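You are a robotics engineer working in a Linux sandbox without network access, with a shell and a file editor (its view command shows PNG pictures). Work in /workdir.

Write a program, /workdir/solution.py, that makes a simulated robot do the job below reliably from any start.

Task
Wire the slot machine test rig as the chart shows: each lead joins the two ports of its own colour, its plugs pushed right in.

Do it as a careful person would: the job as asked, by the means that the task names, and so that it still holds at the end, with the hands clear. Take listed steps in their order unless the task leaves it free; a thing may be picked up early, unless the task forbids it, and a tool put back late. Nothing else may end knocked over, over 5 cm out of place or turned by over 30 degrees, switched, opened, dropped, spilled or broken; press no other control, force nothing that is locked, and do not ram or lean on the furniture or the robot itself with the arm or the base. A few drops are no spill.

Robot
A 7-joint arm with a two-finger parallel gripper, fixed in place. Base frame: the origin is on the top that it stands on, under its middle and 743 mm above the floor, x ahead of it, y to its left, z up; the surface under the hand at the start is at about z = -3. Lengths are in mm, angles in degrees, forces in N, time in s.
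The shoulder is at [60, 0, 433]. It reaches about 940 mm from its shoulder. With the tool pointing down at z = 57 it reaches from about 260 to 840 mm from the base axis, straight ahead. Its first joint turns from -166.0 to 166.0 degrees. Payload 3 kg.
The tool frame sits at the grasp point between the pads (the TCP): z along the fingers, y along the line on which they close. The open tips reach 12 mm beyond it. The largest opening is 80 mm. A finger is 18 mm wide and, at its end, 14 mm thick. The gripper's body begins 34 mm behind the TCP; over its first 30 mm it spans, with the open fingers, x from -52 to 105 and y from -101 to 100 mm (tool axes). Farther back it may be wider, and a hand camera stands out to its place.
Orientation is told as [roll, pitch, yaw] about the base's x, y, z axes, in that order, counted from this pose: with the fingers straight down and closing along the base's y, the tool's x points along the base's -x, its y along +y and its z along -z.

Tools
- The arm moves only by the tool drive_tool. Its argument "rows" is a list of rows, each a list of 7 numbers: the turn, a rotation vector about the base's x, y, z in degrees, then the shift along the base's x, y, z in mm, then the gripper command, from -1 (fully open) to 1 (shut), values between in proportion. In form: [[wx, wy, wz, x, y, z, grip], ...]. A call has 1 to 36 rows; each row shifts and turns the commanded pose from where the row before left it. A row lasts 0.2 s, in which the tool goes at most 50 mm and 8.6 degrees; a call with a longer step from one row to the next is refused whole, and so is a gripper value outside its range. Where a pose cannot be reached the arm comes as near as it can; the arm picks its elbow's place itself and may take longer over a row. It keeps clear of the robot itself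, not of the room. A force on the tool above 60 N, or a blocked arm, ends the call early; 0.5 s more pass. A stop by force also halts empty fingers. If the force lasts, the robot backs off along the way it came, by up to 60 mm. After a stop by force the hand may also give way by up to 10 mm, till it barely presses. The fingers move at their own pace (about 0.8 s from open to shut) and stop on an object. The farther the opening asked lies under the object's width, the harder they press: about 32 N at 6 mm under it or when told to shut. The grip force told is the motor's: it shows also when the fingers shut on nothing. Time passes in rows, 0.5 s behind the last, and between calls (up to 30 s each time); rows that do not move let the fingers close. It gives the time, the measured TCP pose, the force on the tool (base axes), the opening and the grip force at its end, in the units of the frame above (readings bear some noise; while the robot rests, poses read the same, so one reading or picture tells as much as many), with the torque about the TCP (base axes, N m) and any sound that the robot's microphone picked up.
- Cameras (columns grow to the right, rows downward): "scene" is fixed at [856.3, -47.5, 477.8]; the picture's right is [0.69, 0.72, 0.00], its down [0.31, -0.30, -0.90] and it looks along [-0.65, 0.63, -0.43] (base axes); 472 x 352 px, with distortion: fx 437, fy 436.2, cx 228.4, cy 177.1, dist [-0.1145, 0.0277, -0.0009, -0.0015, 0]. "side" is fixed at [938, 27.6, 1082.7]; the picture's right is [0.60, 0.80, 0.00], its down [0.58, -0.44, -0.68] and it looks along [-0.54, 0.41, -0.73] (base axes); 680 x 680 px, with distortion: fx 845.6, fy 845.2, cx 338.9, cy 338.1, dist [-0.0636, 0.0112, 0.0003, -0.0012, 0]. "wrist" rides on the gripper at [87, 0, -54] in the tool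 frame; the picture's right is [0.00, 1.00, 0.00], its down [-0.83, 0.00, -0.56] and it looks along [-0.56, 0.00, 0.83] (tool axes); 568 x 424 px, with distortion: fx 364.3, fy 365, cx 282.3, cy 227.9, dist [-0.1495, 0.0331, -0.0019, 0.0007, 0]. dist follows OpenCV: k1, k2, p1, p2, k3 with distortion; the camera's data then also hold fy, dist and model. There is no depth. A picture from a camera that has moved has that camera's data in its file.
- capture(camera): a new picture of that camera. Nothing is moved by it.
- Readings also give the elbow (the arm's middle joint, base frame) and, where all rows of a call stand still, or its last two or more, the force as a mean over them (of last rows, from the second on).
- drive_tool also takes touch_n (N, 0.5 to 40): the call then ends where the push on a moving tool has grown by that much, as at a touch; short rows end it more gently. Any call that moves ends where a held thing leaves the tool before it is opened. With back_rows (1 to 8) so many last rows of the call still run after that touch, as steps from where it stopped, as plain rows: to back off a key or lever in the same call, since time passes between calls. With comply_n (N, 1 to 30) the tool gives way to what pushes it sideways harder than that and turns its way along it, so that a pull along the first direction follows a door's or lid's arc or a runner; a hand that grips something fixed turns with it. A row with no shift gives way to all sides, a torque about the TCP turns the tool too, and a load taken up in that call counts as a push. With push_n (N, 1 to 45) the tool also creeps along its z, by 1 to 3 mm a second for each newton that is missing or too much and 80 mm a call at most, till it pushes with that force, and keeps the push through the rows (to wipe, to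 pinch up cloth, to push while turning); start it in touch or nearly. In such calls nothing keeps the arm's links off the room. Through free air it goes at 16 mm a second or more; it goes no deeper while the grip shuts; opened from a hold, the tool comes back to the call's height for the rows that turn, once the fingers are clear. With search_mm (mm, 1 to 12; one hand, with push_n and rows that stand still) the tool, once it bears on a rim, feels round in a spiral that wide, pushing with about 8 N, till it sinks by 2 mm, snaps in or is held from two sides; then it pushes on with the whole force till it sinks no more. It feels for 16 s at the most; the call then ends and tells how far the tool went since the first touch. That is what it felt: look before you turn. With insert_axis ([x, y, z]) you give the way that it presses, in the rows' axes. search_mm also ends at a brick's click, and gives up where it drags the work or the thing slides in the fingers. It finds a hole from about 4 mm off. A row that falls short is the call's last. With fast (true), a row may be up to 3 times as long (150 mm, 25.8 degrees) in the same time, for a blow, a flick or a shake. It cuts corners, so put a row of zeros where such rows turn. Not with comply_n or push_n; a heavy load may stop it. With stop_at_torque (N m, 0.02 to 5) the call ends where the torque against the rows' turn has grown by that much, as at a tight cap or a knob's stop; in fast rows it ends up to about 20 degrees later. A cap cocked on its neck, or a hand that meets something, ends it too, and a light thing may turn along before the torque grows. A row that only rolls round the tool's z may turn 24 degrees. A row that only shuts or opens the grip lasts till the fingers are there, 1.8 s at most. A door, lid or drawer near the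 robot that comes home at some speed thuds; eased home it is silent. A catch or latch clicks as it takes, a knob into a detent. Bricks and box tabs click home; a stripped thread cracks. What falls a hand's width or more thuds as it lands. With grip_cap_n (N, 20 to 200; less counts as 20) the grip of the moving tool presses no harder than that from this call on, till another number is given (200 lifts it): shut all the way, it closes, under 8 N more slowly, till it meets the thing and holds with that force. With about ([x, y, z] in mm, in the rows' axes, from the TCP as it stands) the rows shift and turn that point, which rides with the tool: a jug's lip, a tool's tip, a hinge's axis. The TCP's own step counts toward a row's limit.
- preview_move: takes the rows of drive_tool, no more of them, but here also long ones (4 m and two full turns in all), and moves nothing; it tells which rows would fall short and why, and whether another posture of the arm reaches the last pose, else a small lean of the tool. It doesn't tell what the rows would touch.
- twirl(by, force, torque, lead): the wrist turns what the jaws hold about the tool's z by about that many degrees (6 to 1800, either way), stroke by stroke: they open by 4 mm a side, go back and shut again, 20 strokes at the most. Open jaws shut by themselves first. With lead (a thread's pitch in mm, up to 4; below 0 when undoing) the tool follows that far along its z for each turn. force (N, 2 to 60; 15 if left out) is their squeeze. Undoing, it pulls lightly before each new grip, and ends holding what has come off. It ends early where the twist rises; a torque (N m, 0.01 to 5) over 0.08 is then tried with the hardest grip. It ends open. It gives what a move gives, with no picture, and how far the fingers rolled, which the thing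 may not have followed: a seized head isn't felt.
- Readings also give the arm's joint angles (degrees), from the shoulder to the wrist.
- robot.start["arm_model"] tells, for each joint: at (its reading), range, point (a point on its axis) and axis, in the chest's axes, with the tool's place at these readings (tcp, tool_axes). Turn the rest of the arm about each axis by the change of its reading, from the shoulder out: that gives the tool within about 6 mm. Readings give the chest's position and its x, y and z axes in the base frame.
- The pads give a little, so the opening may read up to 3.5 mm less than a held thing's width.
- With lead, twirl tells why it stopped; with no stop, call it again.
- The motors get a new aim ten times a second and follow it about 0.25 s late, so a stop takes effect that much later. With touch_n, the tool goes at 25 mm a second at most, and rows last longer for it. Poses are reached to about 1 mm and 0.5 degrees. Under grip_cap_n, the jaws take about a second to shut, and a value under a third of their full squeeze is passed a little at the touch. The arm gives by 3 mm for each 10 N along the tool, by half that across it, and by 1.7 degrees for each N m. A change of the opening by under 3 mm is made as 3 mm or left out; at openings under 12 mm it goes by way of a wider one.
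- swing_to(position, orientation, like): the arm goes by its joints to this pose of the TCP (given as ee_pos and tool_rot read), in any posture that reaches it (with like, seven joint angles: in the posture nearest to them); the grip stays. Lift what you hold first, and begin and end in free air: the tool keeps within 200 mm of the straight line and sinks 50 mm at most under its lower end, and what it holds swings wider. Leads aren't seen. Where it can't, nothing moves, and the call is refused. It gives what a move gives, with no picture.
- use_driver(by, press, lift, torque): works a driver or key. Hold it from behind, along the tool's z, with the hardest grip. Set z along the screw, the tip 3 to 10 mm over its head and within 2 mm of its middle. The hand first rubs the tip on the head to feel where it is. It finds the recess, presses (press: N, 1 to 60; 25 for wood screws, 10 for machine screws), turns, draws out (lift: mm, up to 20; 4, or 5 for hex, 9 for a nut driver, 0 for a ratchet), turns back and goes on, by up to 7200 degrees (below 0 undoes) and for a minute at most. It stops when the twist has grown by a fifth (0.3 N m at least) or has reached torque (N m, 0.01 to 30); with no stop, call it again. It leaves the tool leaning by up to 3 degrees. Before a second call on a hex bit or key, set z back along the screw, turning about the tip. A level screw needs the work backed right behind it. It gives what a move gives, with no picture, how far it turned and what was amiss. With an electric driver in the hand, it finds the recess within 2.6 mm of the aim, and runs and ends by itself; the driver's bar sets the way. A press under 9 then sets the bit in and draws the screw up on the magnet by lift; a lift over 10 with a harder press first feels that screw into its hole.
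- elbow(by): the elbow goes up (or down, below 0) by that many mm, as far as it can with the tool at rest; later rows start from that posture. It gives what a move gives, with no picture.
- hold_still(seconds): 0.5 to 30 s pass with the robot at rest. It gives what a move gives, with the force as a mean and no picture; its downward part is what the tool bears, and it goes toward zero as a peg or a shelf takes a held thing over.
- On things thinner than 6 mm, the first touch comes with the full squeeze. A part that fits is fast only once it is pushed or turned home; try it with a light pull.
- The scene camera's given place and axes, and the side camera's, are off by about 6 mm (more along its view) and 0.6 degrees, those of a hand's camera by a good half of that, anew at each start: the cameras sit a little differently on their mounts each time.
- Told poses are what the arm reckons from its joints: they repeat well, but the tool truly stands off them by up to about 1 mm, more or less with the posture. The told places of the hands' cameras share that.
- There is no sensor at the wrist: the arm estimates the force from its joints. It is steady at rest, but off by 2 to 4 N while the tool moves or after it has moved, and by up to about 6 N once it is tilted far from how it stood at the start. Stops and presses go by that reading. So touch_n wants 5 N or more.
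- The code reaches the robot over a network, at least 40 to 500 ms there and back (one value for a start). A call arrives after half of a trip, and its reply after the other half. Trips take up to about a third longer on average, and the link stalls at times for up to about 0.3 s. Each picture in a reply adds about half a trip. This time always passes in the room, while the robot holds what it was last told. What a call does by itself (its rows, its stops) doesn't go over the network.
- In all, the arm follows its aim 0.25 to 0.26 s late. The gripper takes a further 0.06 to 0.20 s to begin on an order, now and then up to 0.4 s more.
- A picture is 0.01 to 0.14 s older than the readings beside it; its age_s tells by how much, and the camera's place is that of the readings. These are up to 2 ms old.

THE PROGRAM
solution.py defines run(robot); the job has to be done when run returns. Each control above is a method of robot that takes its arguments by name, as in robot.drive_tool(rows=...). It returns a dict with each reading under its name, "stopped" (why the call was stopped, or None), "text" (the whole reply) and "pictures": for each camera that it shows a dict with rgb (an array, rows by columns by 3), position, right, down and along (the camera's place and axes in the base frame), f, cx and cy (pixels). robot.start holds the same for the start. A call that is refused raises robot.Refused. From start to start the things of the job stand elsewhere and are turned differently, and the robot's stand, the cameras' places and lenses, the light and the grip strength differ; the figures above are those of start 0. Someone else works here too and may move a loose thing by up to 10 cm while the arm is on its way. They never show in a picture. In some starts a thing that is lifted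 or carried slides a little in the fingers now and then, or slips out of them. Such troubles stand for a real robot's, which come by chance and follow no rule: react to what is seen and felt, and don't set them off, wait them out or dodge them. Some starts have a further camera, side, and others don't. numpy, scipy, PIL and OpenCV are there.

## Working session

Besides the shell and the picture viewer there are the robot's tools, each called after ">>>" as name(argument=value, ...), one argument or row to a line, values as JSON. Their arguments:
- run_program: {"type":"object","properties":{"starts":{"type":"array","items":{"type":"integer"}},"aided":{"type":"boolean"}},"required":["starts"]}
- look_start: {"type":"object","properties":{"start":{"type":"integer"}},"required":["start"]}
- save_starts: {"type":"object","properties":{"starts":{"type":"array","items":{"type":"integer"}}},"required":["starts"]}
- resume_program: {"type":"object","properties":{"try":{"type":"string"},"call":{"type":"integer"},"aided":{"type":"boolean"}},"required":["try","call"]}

Start 0 reads:
clock: 0.0
ee_pos: [229.7, 427.2, 258.6]
tool_rot: [0.0, 0.0, 0.1]
wrist_force: [0.0, 0.0, 0.0]
torque: [0.0, 0.0, 0.0]
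gripper_width: 80.0
gripper_force: 0.1
joint angles: [68.1, 2.4, 0.3, 145.1, 0.0, 32.5, 68.3]
elbow: [95.0, 89.1, 745.0]
chest position: [-0.0, -0.0, 433.0]
chest axes: [[1.0, 0.0003, 0.0], [-0.0003, 1.0, 0.0], [0.0, 0.0, 1.0]]
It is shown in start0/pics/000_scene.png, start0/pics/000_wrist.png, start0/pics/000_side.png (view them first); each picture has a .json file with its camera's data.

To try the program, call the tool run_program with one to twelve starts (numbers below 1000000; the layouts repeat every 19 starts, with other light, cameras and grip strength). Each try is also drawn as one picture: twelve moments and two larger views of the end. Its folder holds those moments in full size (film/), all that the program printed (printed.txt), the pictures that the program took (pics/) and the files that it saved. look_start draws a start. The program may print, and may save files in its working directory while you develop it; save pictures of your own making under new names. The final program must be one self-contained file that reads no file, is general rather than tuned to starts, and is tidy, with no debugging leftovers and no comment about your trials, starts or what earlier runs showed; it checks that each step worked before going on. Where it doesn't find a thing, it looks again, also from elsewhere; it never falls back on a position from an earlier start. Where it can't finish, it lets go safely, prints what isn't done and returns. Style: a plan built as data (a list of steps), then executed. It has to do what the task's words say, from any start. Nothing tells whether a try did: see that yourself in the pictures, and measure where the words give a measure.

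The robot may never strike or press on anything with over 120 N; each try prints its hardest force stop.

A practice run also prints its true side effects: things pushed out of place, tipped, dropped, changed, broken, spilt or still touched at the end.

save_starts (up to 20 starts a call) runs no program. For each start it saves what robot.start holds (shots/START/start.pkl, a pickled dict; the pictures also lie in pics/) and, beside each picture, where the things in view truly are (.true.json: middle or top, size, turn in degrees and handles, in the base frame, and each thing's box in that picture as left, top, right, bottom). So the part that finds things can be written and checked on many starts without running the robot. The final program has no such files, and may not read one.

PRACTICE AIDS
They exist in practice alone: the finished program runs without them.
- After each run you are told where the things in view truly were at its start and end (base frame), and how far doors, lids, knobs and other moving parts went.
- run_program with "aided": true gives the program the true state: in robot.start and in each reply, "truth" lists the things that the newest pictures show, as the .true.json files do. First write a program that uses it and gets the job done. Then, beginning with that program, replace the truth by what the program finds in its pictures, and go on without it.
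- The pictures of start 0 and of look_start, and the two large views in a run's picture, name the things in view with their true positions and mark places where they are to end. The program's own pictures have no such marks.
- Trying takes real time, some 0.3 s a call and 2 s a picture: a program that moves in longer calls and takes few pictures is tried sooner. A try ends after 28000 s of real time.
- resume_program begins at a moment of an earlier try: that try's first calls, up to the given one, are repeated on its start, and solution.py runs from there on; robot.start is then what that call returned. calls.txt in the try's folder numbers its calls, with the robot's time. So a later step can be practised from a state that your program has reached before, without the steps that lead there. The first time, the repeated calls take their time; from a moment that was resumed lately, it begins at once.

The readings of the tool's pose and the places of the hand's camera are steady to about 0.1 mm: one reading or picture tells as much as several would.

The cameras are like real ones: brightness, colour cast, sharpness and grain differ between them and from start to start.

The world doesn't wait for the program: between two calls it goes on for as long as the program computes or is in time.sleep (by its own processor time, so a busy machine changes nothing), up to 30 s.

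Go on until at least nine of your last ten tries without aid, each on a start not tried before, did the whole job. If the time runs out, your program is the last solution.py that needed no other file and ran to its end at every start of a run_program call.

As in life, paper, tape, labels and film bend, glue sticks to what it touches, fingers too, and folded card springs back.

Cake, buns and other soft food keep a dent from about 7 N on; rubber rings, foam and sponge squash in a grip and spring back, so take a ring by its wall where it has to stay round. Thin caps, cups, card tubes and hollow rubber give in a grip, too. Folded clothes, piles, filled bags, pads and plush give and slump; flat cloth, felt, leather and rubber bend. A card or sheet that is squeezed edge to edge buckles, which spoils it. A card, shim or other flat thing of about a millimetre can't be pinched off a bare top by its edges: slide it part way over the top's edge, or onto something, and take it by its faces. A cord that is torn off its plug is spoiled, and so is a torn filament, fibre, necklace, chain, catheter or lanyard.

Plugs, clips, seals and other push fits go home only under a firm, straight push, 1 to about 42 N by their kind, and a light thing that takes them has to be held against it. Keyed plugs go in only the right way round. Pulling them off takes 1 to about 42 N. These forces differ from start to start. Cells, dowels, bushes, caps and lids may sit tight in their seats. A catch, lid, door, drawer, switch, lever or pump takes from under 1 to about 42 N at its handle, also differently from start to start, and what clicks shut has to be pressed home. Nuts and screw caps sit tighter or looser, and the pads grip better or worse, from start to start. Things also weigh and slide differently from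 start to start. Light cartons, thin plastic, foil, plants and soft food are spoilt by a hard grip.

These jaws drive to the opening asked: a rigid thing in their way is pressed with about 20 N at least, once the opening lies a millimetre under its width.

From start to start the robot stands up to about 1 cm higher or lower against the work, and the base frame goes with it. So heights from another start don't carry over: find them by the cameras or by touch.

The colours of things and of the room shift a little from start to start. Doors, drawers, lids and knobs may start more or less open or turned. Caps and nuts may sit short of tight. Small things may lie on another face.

```bash
cd /workdir; ls -laR . | head -50; cat start0/pics/*.json; nproc; python3 -c "import cv2, scipy, numpy; print(cv2.__version__, scipy.__version__, numpy.__version__)"
```

```text
.:
total 16
drwxr-xr-x  4 agent agent 4096 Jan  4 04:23 .
drwxr-xr-x 22 root  root  4096 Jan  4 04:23 ..
drwxr-xr-x  2 agent agent 4096 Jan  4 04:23 pics
drwxr-xr-x  3 agent agent 4096 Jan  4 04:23 start0

./pics:
total 8
drwxr-xr-x 2 agent agent 4096 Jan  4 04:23 .
drwxr-xr-x 4 agent agent 4096 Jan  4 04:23 ..

./start0:
total 12
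drwxr-xr-x 3 agent agent 4096 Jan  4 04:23 .
drwxr-xr-x 4 agent agent 4096 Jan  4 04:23 ..
drwxr-xr-x 2 agent agent 4096 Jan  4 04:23 pics

./start0/pics:
total 1092
drwxr-xr-x 2 agent agent   4096 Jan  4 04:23 .
drwxr-xr-x 3 agent agent   4096 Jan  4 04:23 ..
-rw-r--r-- 1 agent agent    272 Jan  1  1970 000_scene.json
-rw-r--r-- 1 agent agent 235823 Jan  1  1970 000_scene.png
-rw-r--r-- 1 agent agent    271 Jan  1  1970 000_side.json
-rw-r--r-- 1 agent agent 556150 Jan  1  1970 000_side.png
-rw-r--r-- 1 agent agent    271 Jan  1  1970 000_wrist.json
-rw-r--r-- 1 agent agent 301192 Jan  1  1970 000_wrist.png
{"position": [856.3, -47.5, 477.8], "right": [0.693, 0.721, 0.0], "down": [0.3101, -0.2981, -0.9027], "along": [-0.6508, 0.6256, -0.4302], "f": 437.0, "cx": 228.4, "cy": 177.1, "fy": 436.2, "dist": [-0.1145, 0.0277, -0.0009, -0.0015, 0], "model": "radial", "age_s": 0.105}{"position": [938.0, 27.6, 1082.7], "right": [0.605, 0.7962, 0.0], "down": [0.585, -0.4445, -0.6784], "along": [-0.5401, 0.4105, -0.7347], "f": 845.6, "cx": 338.9, "cy": 338.1, "fy": 845.2, "dist": [-0.0636, 0.0112, 0.0003, -0.0012, 0], "model": "radial", "age_s": 0.119}{"position": [142.2, 427.8, 311.0], "right": [-0.0006, 1.0, 0.0003], "down": [0.8279, 0.0003, 0.5609], "along": [0.5609, 0.0007, -0.8279], "f": 364.3, "cx": 282.3, "cy": 227.9, "fy": 365.0, "dist": [-0.1495, 0.0331, -0.0019, 0.0007, 0], "model": "radial", "age_s": 0.097}2
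4.12.0 1.16.1 2.3.5
```

View /workdir/start0/pics/000_scene.png

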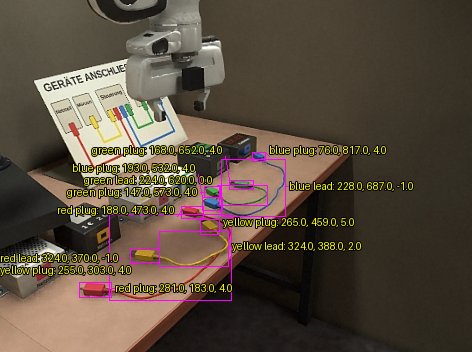

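View /workdir/start0/pics/000_wrist.png

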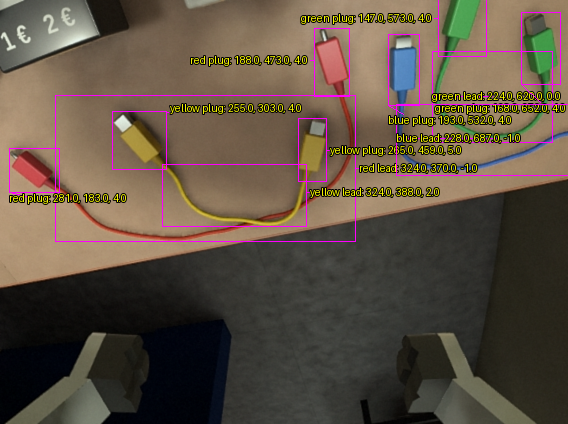

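View /workdir/start0/pics/000_side.png

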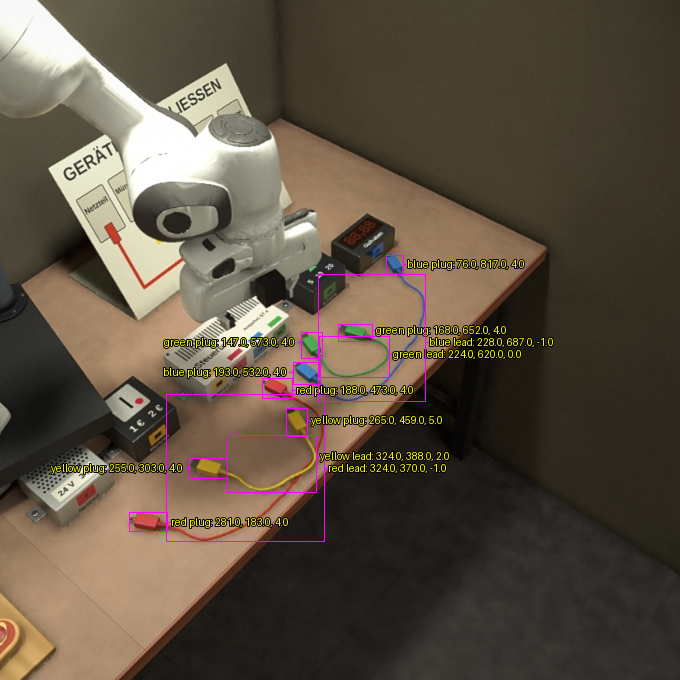

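>>> save_starts(
  starts=[0,1,2,3,4,5,6,7,8,9,10,11,12,13,14,15,16,17,18],
)

```text
shots/0: start.pkl, pics/000_scene.true.json, pics/000_wrist.true.json, pics/000_side.true.json
shots/1: start.pkl, pics/000_scene.true.json, pics/000_wrist.true.json, pics/000_side.true.json
shots/2: start.pkl, pics/000_scene.true.json, pics/000_wrist.true.json, pics/000_side.true.json
shots/3: start.pkl, pics/000_scene.true.json, pics/000_wrist.true.json, pics/000_side.true.json
shots/4: start.pkl, pics/000_scene.true.json, pics/000_wrist.true.json, pics/000_side.true.json
shots/5: start.pkl, pics/000_scene.true.json, pics/000_wrist.true.json, pics/000_side.true.json
shots/6: start.pkl, pics/000_scene.true.json, pics/000_wrist.true.json, pics/000_side.true.json
shots/7: start.pkl, pics/000_scene.true.json, pics/000_wrist.true.json, pics/000_side.true.json
shots/8: start.pkl, pics/000_scene.true.json, pics/000_wrist.true.json, pics/000_side.true.json
shots/9: start.pkl, pics/000_scene.true.json, pics/000_wrist.true.json, pics/000_side.true.json
shots/10: start.pkl, pics/000_scene.true.json, pics/000_wrist.true.json, pics/000_side.true.json
shots/11: start.pkl, pics/000_scene.true.json, pics/000_wrist.true.json, pics/000_side.true.json
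shots/12: start.pkl, pics/000_scene.true.json, pics/000_wrist.true.json, pics/000_side.true.json
shots/13: start.pkl, pics/000_scene.true.json, pics/000_wrist.true.json, pics/000_side.true.json
shots/14: start.pkl, pics/000_scene.true.json, pics/000_wrist.true.json, pics/000_side.true.json
shots/15: start.pkl, pics/000_scene.true.json, pics/000_wrist.true.json, pics/000_side.true.json
shots/16: start.pkl, pics/000_scene.true.json, pics/000_wrist.true.json, pics/000_side.true.json
shots/17: start.pkl, pics/000_scene.true.json, pics/000_wrist.true.json, pics/000_side.true.json
shots/18: start.pkl, pics/000_scene.true.json, pics/000_wrist.true.json, pics/000_side.true.json
```

```bash
cd /workdir; ls shots/0 shots/0/pics; cat shots/0/pics/000_side.true.json; echo; python3 -c "
import pickle
s=pickle.load(open('shots/0/start.pkl','rb'))
for k,v in s.items():
    if k=='pictures':
        for c,p in v.items(): print(c,{a:(b if a!='rgb' else b.shape) for a,b in p.items()})
    else: print(k,v)
"
```

```text
shots/0:
pics
start.pkl

shots/0/pics:
000_scene.json
000_scene.png
000_scene.true.json
000_side.json
000_side.png
000_side.true.json
000_wrist.json
000_wrist.png
000_wrist.true.json
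{"time_s": 0.0, "things": [{"name": "red lead", "centre": [324.0, 370.0, -1.0], "corners": [[294.0, 487.0, -1.0], [212.0, 482.0, 4.0], [300.0, 200.0, 4.0], [354.0, 239.0, -1.0]], "top_z": 4.0, "box": [166, 394, 324, 541]}, {"name": "red plug", "centre": [188.0, 473.0, 4.0], "size": [19.0, 14.0, 56.0], "yaw": 110.0, "tilt": 90, "foot_top_z": [-3.0, 11.0], "box": [262, 378, 292, 398]}, {"name": "red plug", "centre": [281.0, 183.0, 4.0], "size": [19.0, 14.0, 56.0], "yaw": 131.0, "tilt": 90, "foot_top_z": [-3.0, 11.0], "box": [129, 512, 167, 531]}, {"name": "yellow lead", "centre": [324.0, 388.0, 2.0], "corners": [[292.0, 455.0, 5.0], [278.0, 318.0, 4.0], [329.0, 343.0, -1.0], [338.0, 440.0, 3.0]], "top_z": 5.0, "box": [227, 435, 316, 492]}, {"name": "yellow plug", "centre": [265.0, 459.0, 5.0], "size": [19.0, 14.0, 59.0], "yaw": 80.0, "tilt": 88, "foot_top_z": [-4.0, 13.0], "box": [286, 408, 307, 436]}, {"name": "yellow plug", "centre": [255.0, 303.0, 4.0], "size": [19.0, 14.0, 59.0], "yaw": 124.0, "tilt": 90, "foot_top_z": [-3.0, 11.0], "box": [189, 458, 227, 478]}, {"name": "green lead", "centre": [224.0, 620.0, 0.0], "corners": [[192.0, 666.0, 4.0], [174.0, 570.0, 4.0], [225.0, 574.0, -1.0], [243.0, 663.0, -1.0]], "top_z": 4.0, "box": [319, 336, 389, 377]}, {"name": "green plug", "centre": [147.0, 573.0, 4.0], "size": [19.0, 14.0, 59.0], "yaw": 83.0, "tilt": 90, "foot_top_z": [-3.0, 11.0], "box": [301, 332, 322, 358]}, {"name": "green plug", "centre": [168.0, 652.0, 4.0], "size": [19.0, 14.0, 59.0], "yaw": 120.0, "tilt": 90, "foot_top_z": [-3.0, 11.0], "box": [338, 324, 372, 341]}, {"name": "blue lead", "centre": [228.0, 687.0, -1.0], "corners": [[167.0, 808.0, -1.0], [101.0, 811.0, 4.0], [218.0, 535.0, 4.0], [278.0, 558.0, -1.0]], "top_z": 4.0, "box": [318, 274, 425, 401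]}, {"name": "blue plug", "centre": [193.0, 532.0, 4.0], "size": [19.0, 14.0, 55.0], "yaw": 98.0, "tilt": 90, "foot_top_z": [-3.0, 11.0], "box": [293, 362, 320, 384]}, {"name": "blue plug", "centre": [76.0, 817.0, 4.0], "size": [19.0, 14.0, 55.0], "yaw": 75.0, "tilt": 90, "foot_top_z": [-3.0, 11.0], "box": [386, 255, 403, 274]}]}
stopped None
text clock: 0.0
ee_pos: [229.7, 427.2, 258.6]
tool_rot: [0.0, 0.0, 0.1]
wrist_force: [0.0, 0.0, 0.0]
torque: [0.0, 0.0, 0.0]
gripper_width: 80.0
gripper_force: 0.1
joint angles: [68.1, 2.4, 0.3, 145.1, 0.0, 32.5, 68.3]
elbow: [95.0, 89.1, 745.0]
chest position: [-0.0, -0.0, 433.0]
chest axes: [[1.0, 0.0003, 0.0], [-0.0003, 1.0, 0.0], [0.0, 0.0, 1.0]]
clock 0.0
ee_pos [229.7, 427.2, 258.6]
tool_rot [0.0, 0.0, 0.1]
wrist_force [0.0, 0.0, 0.0]
torque [0.0, 0.0, 0.0]
gripper_width 80.0
gripper_force 0.1
joint angles [68.1, 2.4, 0.3, 145.1, 0.0, 32.5, 68.3]
elbow [95.0, 89.1, 745.0]
chest position [-0.0, -0.0, 433.0]
chest axes [[1.0, 0.0003, 0.0], [-0.0003, 1.0, 0.0], [0.0, 0.0, 1.0]]
scene {'position': array([856.3, -47.5, 477.8]), 'right': array([0.693, 0.721, 0.   ]), 'down': array([ 0.3101, -0.2981, -0.9027]), 'along': array([-0.6508,  0.6256, -0.4302]), 'f': 437.0, 'cx': 228.4, 'cy': 177.1, 'fy': 436.2, 'dist': array([-0.1145,  0.0277, -0.0009, -0.0015,  0.    ]), 'model': 'radial', 'age_s': 0.105, 'rgb': (352, 472, 3)}
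wrist {'position': array([142.2, 427.8, 311. ]), 'right': array([-6.e-04,  1.e+00,  3.e-04]), 'down': array([8.279e-01, 3.000e-04, 5.609e-01]), 'along': array([ 5.609e-01,  7.000e-04, -8.279e-01]), 'f': 364.3, 'cx': 282.3, 'cy': 227.9, 'fy': 365.0, 'dist': array([-0.1495,  0.0331, -0.0019,  0.0007,  0.    ]), 'model': 'radial', 'age_s': 0.097, 'rgb': (424, 568, 3)}
side {'position': array([ 938. ,   27.6, 1082.7]), 'right': array([0.605 , 0.7962, 0.    ]), 'down': array([ 0.585 , -0.4445, -0.6784]), 'along': array([-0.5401,  0.4105, -0.7347]), 'f': 845.6, 'cx': 338.9, 'cy': 338.1, 'fy': 845.2, 'dist': array([-0.0636,  0.0112,  0.0003, -0.0012,  0.    ]), 'model': 'radial', 'age_s': 0.119, 'rgb': (680, 680, 3)}
arm_model {'at': [68.05, 2.45, 0.27, 145.08, -0.03, 32.46, 68.27], 'range': [[-164.0, 164.0], [-99.0, 99.0], [-164.0, 164.0], [6.0, 174.0], [-164.0, 164.0], [-33.0, 179.0], [-209.0, 119.0]], 'point': [[60.0, 0.0, 0.0], [60.0, 0.0, 0.0], [65.0, 12.5, 315.7], [95.5, 89.1, 312.2], [197.3, 345.4, 32.6], [197.3, 345.4, 32.6], [229.8, 427.2, -74.4]], 'axis': [[0.0, 0.0, 1.0], [-0.9275, 0.3737, 0.0], [0.016, 0.0396, 0.9991], [-0.9293, 0.3693, 0.0002], [0.1982, 0.4991, -0.8436], [-0.9294, 0.369, 0.0], [0.0001, 0.0002, -1.0]], 'slides': [False, False, False, False, False, False, False], 'tcp': [229.8, 427.3, -174.4], 'tool_axes': [[-1.0, -0.0014, -0.0001], [-0.0014, 1.0, 0.0002], [0.0001, 0.0002, -1.0]]}
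```

```bash
cd /workdir; python3 -c "
import pickle, cv2, numpy as np
for cam,sc in (('side',0.7),('scene',1),('wrist',0.85)):
    ims=[]
    for i in range(19):
        s=pickle.load(open(f'shots/{i}/start.pkl','rb'))
        if cam=='side': print(i,s['ee_pos'],s['tool_rot'],s['joint angles'],{c:(p['rgb'].shape,p['f'],p['position'].tolist()) for c,p in s['pictures'].items()})
        if cam in s['pictures']:
            im=cv2.resize(s['pictures'][cam]['rgb'][...,::-1],(480,480) if cam=='side' else (480,360),interpolation=cv2.INTER_AREA).copy()
            cv2.putText(im,str(i),(5,25),0,1,(255,255,255),2); ims.append(im)
    while len(ims)%4: ims.append(ims[0]*0)
    cv2.imwrite(f'/tmp/{cam}.png',np.vstack([np.hstack(ims[i:i+4]) for i in range(0,len(ims),4)]))
"
```

```text
0 [229.7, 427.2, 258.6] [0.0, 0.0, 0.1] [68.1, 2.4, 0.3, 145.1, 0.0, 32.5, 68.3] {'scene': ((352, 472, 3), 437.0, [856.3, -47.5, 477.8]), 'wrist': ((424, 568, 3), 364.3, [142.2, 427.8, 311.0]), 'side': ((680, 680, 3), 845.6, [938.0, 27.6, 1082.7])}
1 [471.6, 113.9, 287.6] [0.0, 0.0, -0.1] [13.0, -6.5, 2.5, 150.4, 0.5, 36.1, 15.2] {'scene': ((352, 472, 3), 372.5, [335.6, -345.9, 1001.9]), 'wrist': ((424, 568, 3), 364.3, [384.0, 114.7, 339.7]), 'side': ((680, 680, 3), 765.0, [-225.9, -796.5, 905.4])}
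2 [177.2, -505.9, 272.2] [0.0, 0.0, 0.0] [-74.9, 9.0, -2.0, 133.2, 0.5, 37.7, -77.3] {'scene': ((352, 472, 3), 380.9, [712.5, -471.8, 999.6]), 'wrist': ((424, 568, 3), 364.3, [89.5, -505.7, 324.4]), 'side': ((680, 680, 3), 661.5, [-134.2, -280.9, 786.7])}
3 [329.9, -400.3, 272.4] [0.0, 0.0, 0.0] [-55.5, 3.9, -0.5, 140.4, 0.1, 35.7, -56.0] {'scene': ((352, 472, 3), 437.0, [-412.0, -763.5, 324.1]), 'wrist': ((424, 568, 3), 364.3, [242.3, -399.7, 324.6]), 'side': ((680, 680, 3), 697.6, [-52.2, -766.8, 869.1])}
4 [130.9, -448.1, 354.2] [0.0, 0.1, 0.1] [-80.6, -10.0, -0.4, 142.3, -0.2, 47.8, -80.9] {'scene': ((352, 472, 3), 415.3, [-283.1, -678.5, 506.0]), 'wrist': ((424, 568, 3), 364.3, [43.5, -447.7, 406.7]), 'side': ((680, 680, 3), 845.6, [-454.1, -195.1, 962.6])}
5 [495.6, 85.1, 334.9] [0.0, 0.0, 0.0] [8.6, -9.6, 2.5, 145.2, 0.6, 44.4, 10.6] {'scene': ((352, 472, 3), 322.0, [582.2, -504.2, 1020.3]), 'wrist': ((424, 568, 3), 364.3, [408.4, 85.5, 387.2]), 'side': ((680, 680, 3), 799.9, [-148.5, -640.2, 1136.4])}
6 [398.9, 256.7, 253.7] [0.0, 0.0, 0.0] [35.9, -1.7, 1.3, 151.5, 0.1, 30.2, 37.1] {'scene': ((352, 472, 3), 376.5, [988.7, 789.9, 362.5]), 'wrist': ((424, 568, 3), 364.3, [311.6, 257.3, 306.2]), 'side': ((680, 680, 3), 775.9, [945.6, 736.8, 1105.2])}
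7 [440.1, -45.4, 325.0] [0.0, 0.0, 0.0] [-6.4, -19.2, -0.4, 156.6, -0.2, 42.6, -6.7] {'scene': ((352, 472, 3), 346.4, [614.0, -544.3, 991.1]), 'wrist': ((424, 568, 3), 364.3, [352.6, -44.9, 377.2]), 'side': ((680, 680, 3), 617.2, [-33.7, -883.6, 612.5])}
8 [22.4, -501.2, 321.7] [0.0, 0.0, 0.1] [-92.8, 1.1, -1.5, 134.9, 0.0, 44.1, -94.4] {'scene': ((352, 472, 3), 437.0, [-401.1, -723.3, 319.0]), 'wrist': ((424, 568, 3), 364.3, [-66.7, -500.8, 372.9]), 'side': ((680, 680, 3), 597.9, [-196.1, -72.0, 712.6])}
9 [227.1, -437.8, 285.5] [0.0, 0.0, 0.0] [-67.7, 0.1, -1.4, 142.8, 0.1, 37.1, -69.1] {'scene': ((352, 472, 3), 389.5, [-400.5, -660.5, 333.5]), 'wrist': ((424, 568, 3), 364.3, [139.6, -437.2, 338.1]), 'side': ((680, 680, 3), 583.9, [602.1, -870.5, 884.6])}
10 [277.4, -398.4, 329.2] [-0.1, 0.0, 0.1] [-60.0, -7.4, -1.4, 143.8, -0.3, 43.6, -61.2] {'scene': ((352, 472, 3), 426.2, [-102.4, -843.4, 475.2]), 'wrist': ((424, 568, 3), 364.3, [189.7, -397.8, 381.8]), 'side': ((680, 680, 3), 845.6, [-521.4, -92.0, 858.6])}
11 [319.7, -328.5, 281.2] [0.0, 0.0, 0.0] [-51.6, -6.9, -0.1, 152.1, 0.0, 34.7, -51.7] {'scene': ((352, 472, 3), 437.0, [-168.2, -832.5, 372.7]), 'wrist': ((424, 568, 3), 364.3, [232.1, -327.8, 333.7]), 'side': ((680, 680, 3), 553.5, [957.2, -517.8, 848.2])}
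12 [138.1, -435.2, 259.6] [0.0, 0.0, 0.0] [-77.9, -0.2, -1.9, 148.4, 0.0, 31.8, -79.8] {'scene': ((352, 472, 3), 431.5, [-282.4, -611.8, 366.5]), 'wrist': ((424, 568, 3), 364.3, [50.6, -434.7, 312.3]), 'side': ((680, 680, 3), 760.7, [-153.5, -29.3, 677.9])}
13 [79.7, 478.1, 253.1] [-0.1, 0.1, 0.0] [87.7, 5.8, -0.1, 141.5, 0.1, 32.8, 87.6] {'scene': ((352, 472, 3), 399.7, [833.5, -205.9, 361.9]), 'wrist': ((424, 568, 3), 364.3, [-7.8, 478.6, 305.4]), 'side': ((680, 680, 3), 797.4, [786.0, -291.5, 993.0])}
14 [317.1, 420.2, 254.9] [0.0, 0.0, 0.0] [57.7, 7.5, 0.8, 138.8, -0.2, 33.8, 58.7] {'scene': ((352, 472, 3), 433.7, [854.0, -257.0, 449.6]), 'wrist': ((424, 568, 3), 364.3, [229.7, 420.8, 307.6]), 'side': ((680, 680, 3), 845.6, [716.8, -969.8, 938.4])}
15 [499.6, -252.5, 249.5] [0.0, 0.0, 0.0] [-35.8, 10.1, 5.8, 136.1, -1.8, 33.9, -28.6] {'scene': ((352, 472, 3), 329.4, [346.6, -424.8, 1057.3]), 'wrist': ((424, 568, 3), 364.3, [411.9, -252.1, 302.2]), 'side': ((680, 680, 3), 647.6, [-133.5, -808.0, 672.6])}
16 [202.5, -397.5, 282.4] [0.0, 0.0, 0.0] [-70.2, -6.5, -0.1, 151.5, 0.0, 35.0, -70.2] {'scene': ((352, 472, 3), 406.9, [828.2, -712.3, 825.3]), 'wrist': ((424, 568, 3), 364.3, [115.1, -396.8, 334.7]), 'side': ((680, 680, 3), 577.3, [-194.9, -97.2, 688.5])}
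17 [397.8, -297.9, 338.3] [0.0, -0.1, 0.0] [-40.4, -9.0, -0.9, 143.9, -0.2, 45.0, -41.2] {'scene': ((352, 472, 3), 416.9, [-250.4, -741.6, 410.1]), 'wrist': ((424, 568, 3), 364.3, [310.5, -297.2, 390.7]), 'side': ((680, 680, 3), 554.5, [937.0, -628.7, 849.6])}
18 [494.3, -246.1, 310.6] [0.0, 0.0, -0.1] [-28.1, 1.7, -1.4, 136.1, 0.1, 42.2, -29.5] {'scene': ((352, 472, 3), 423.1, [-331.8, -800.6, 364.6]), 'wrist': ((424, 568, 3), 364.3, [406.8, -245.5, 363.0]), 'side': ((680, 680, 3), 845.6, [-297.8, -1090.7, 1469.9])}
```

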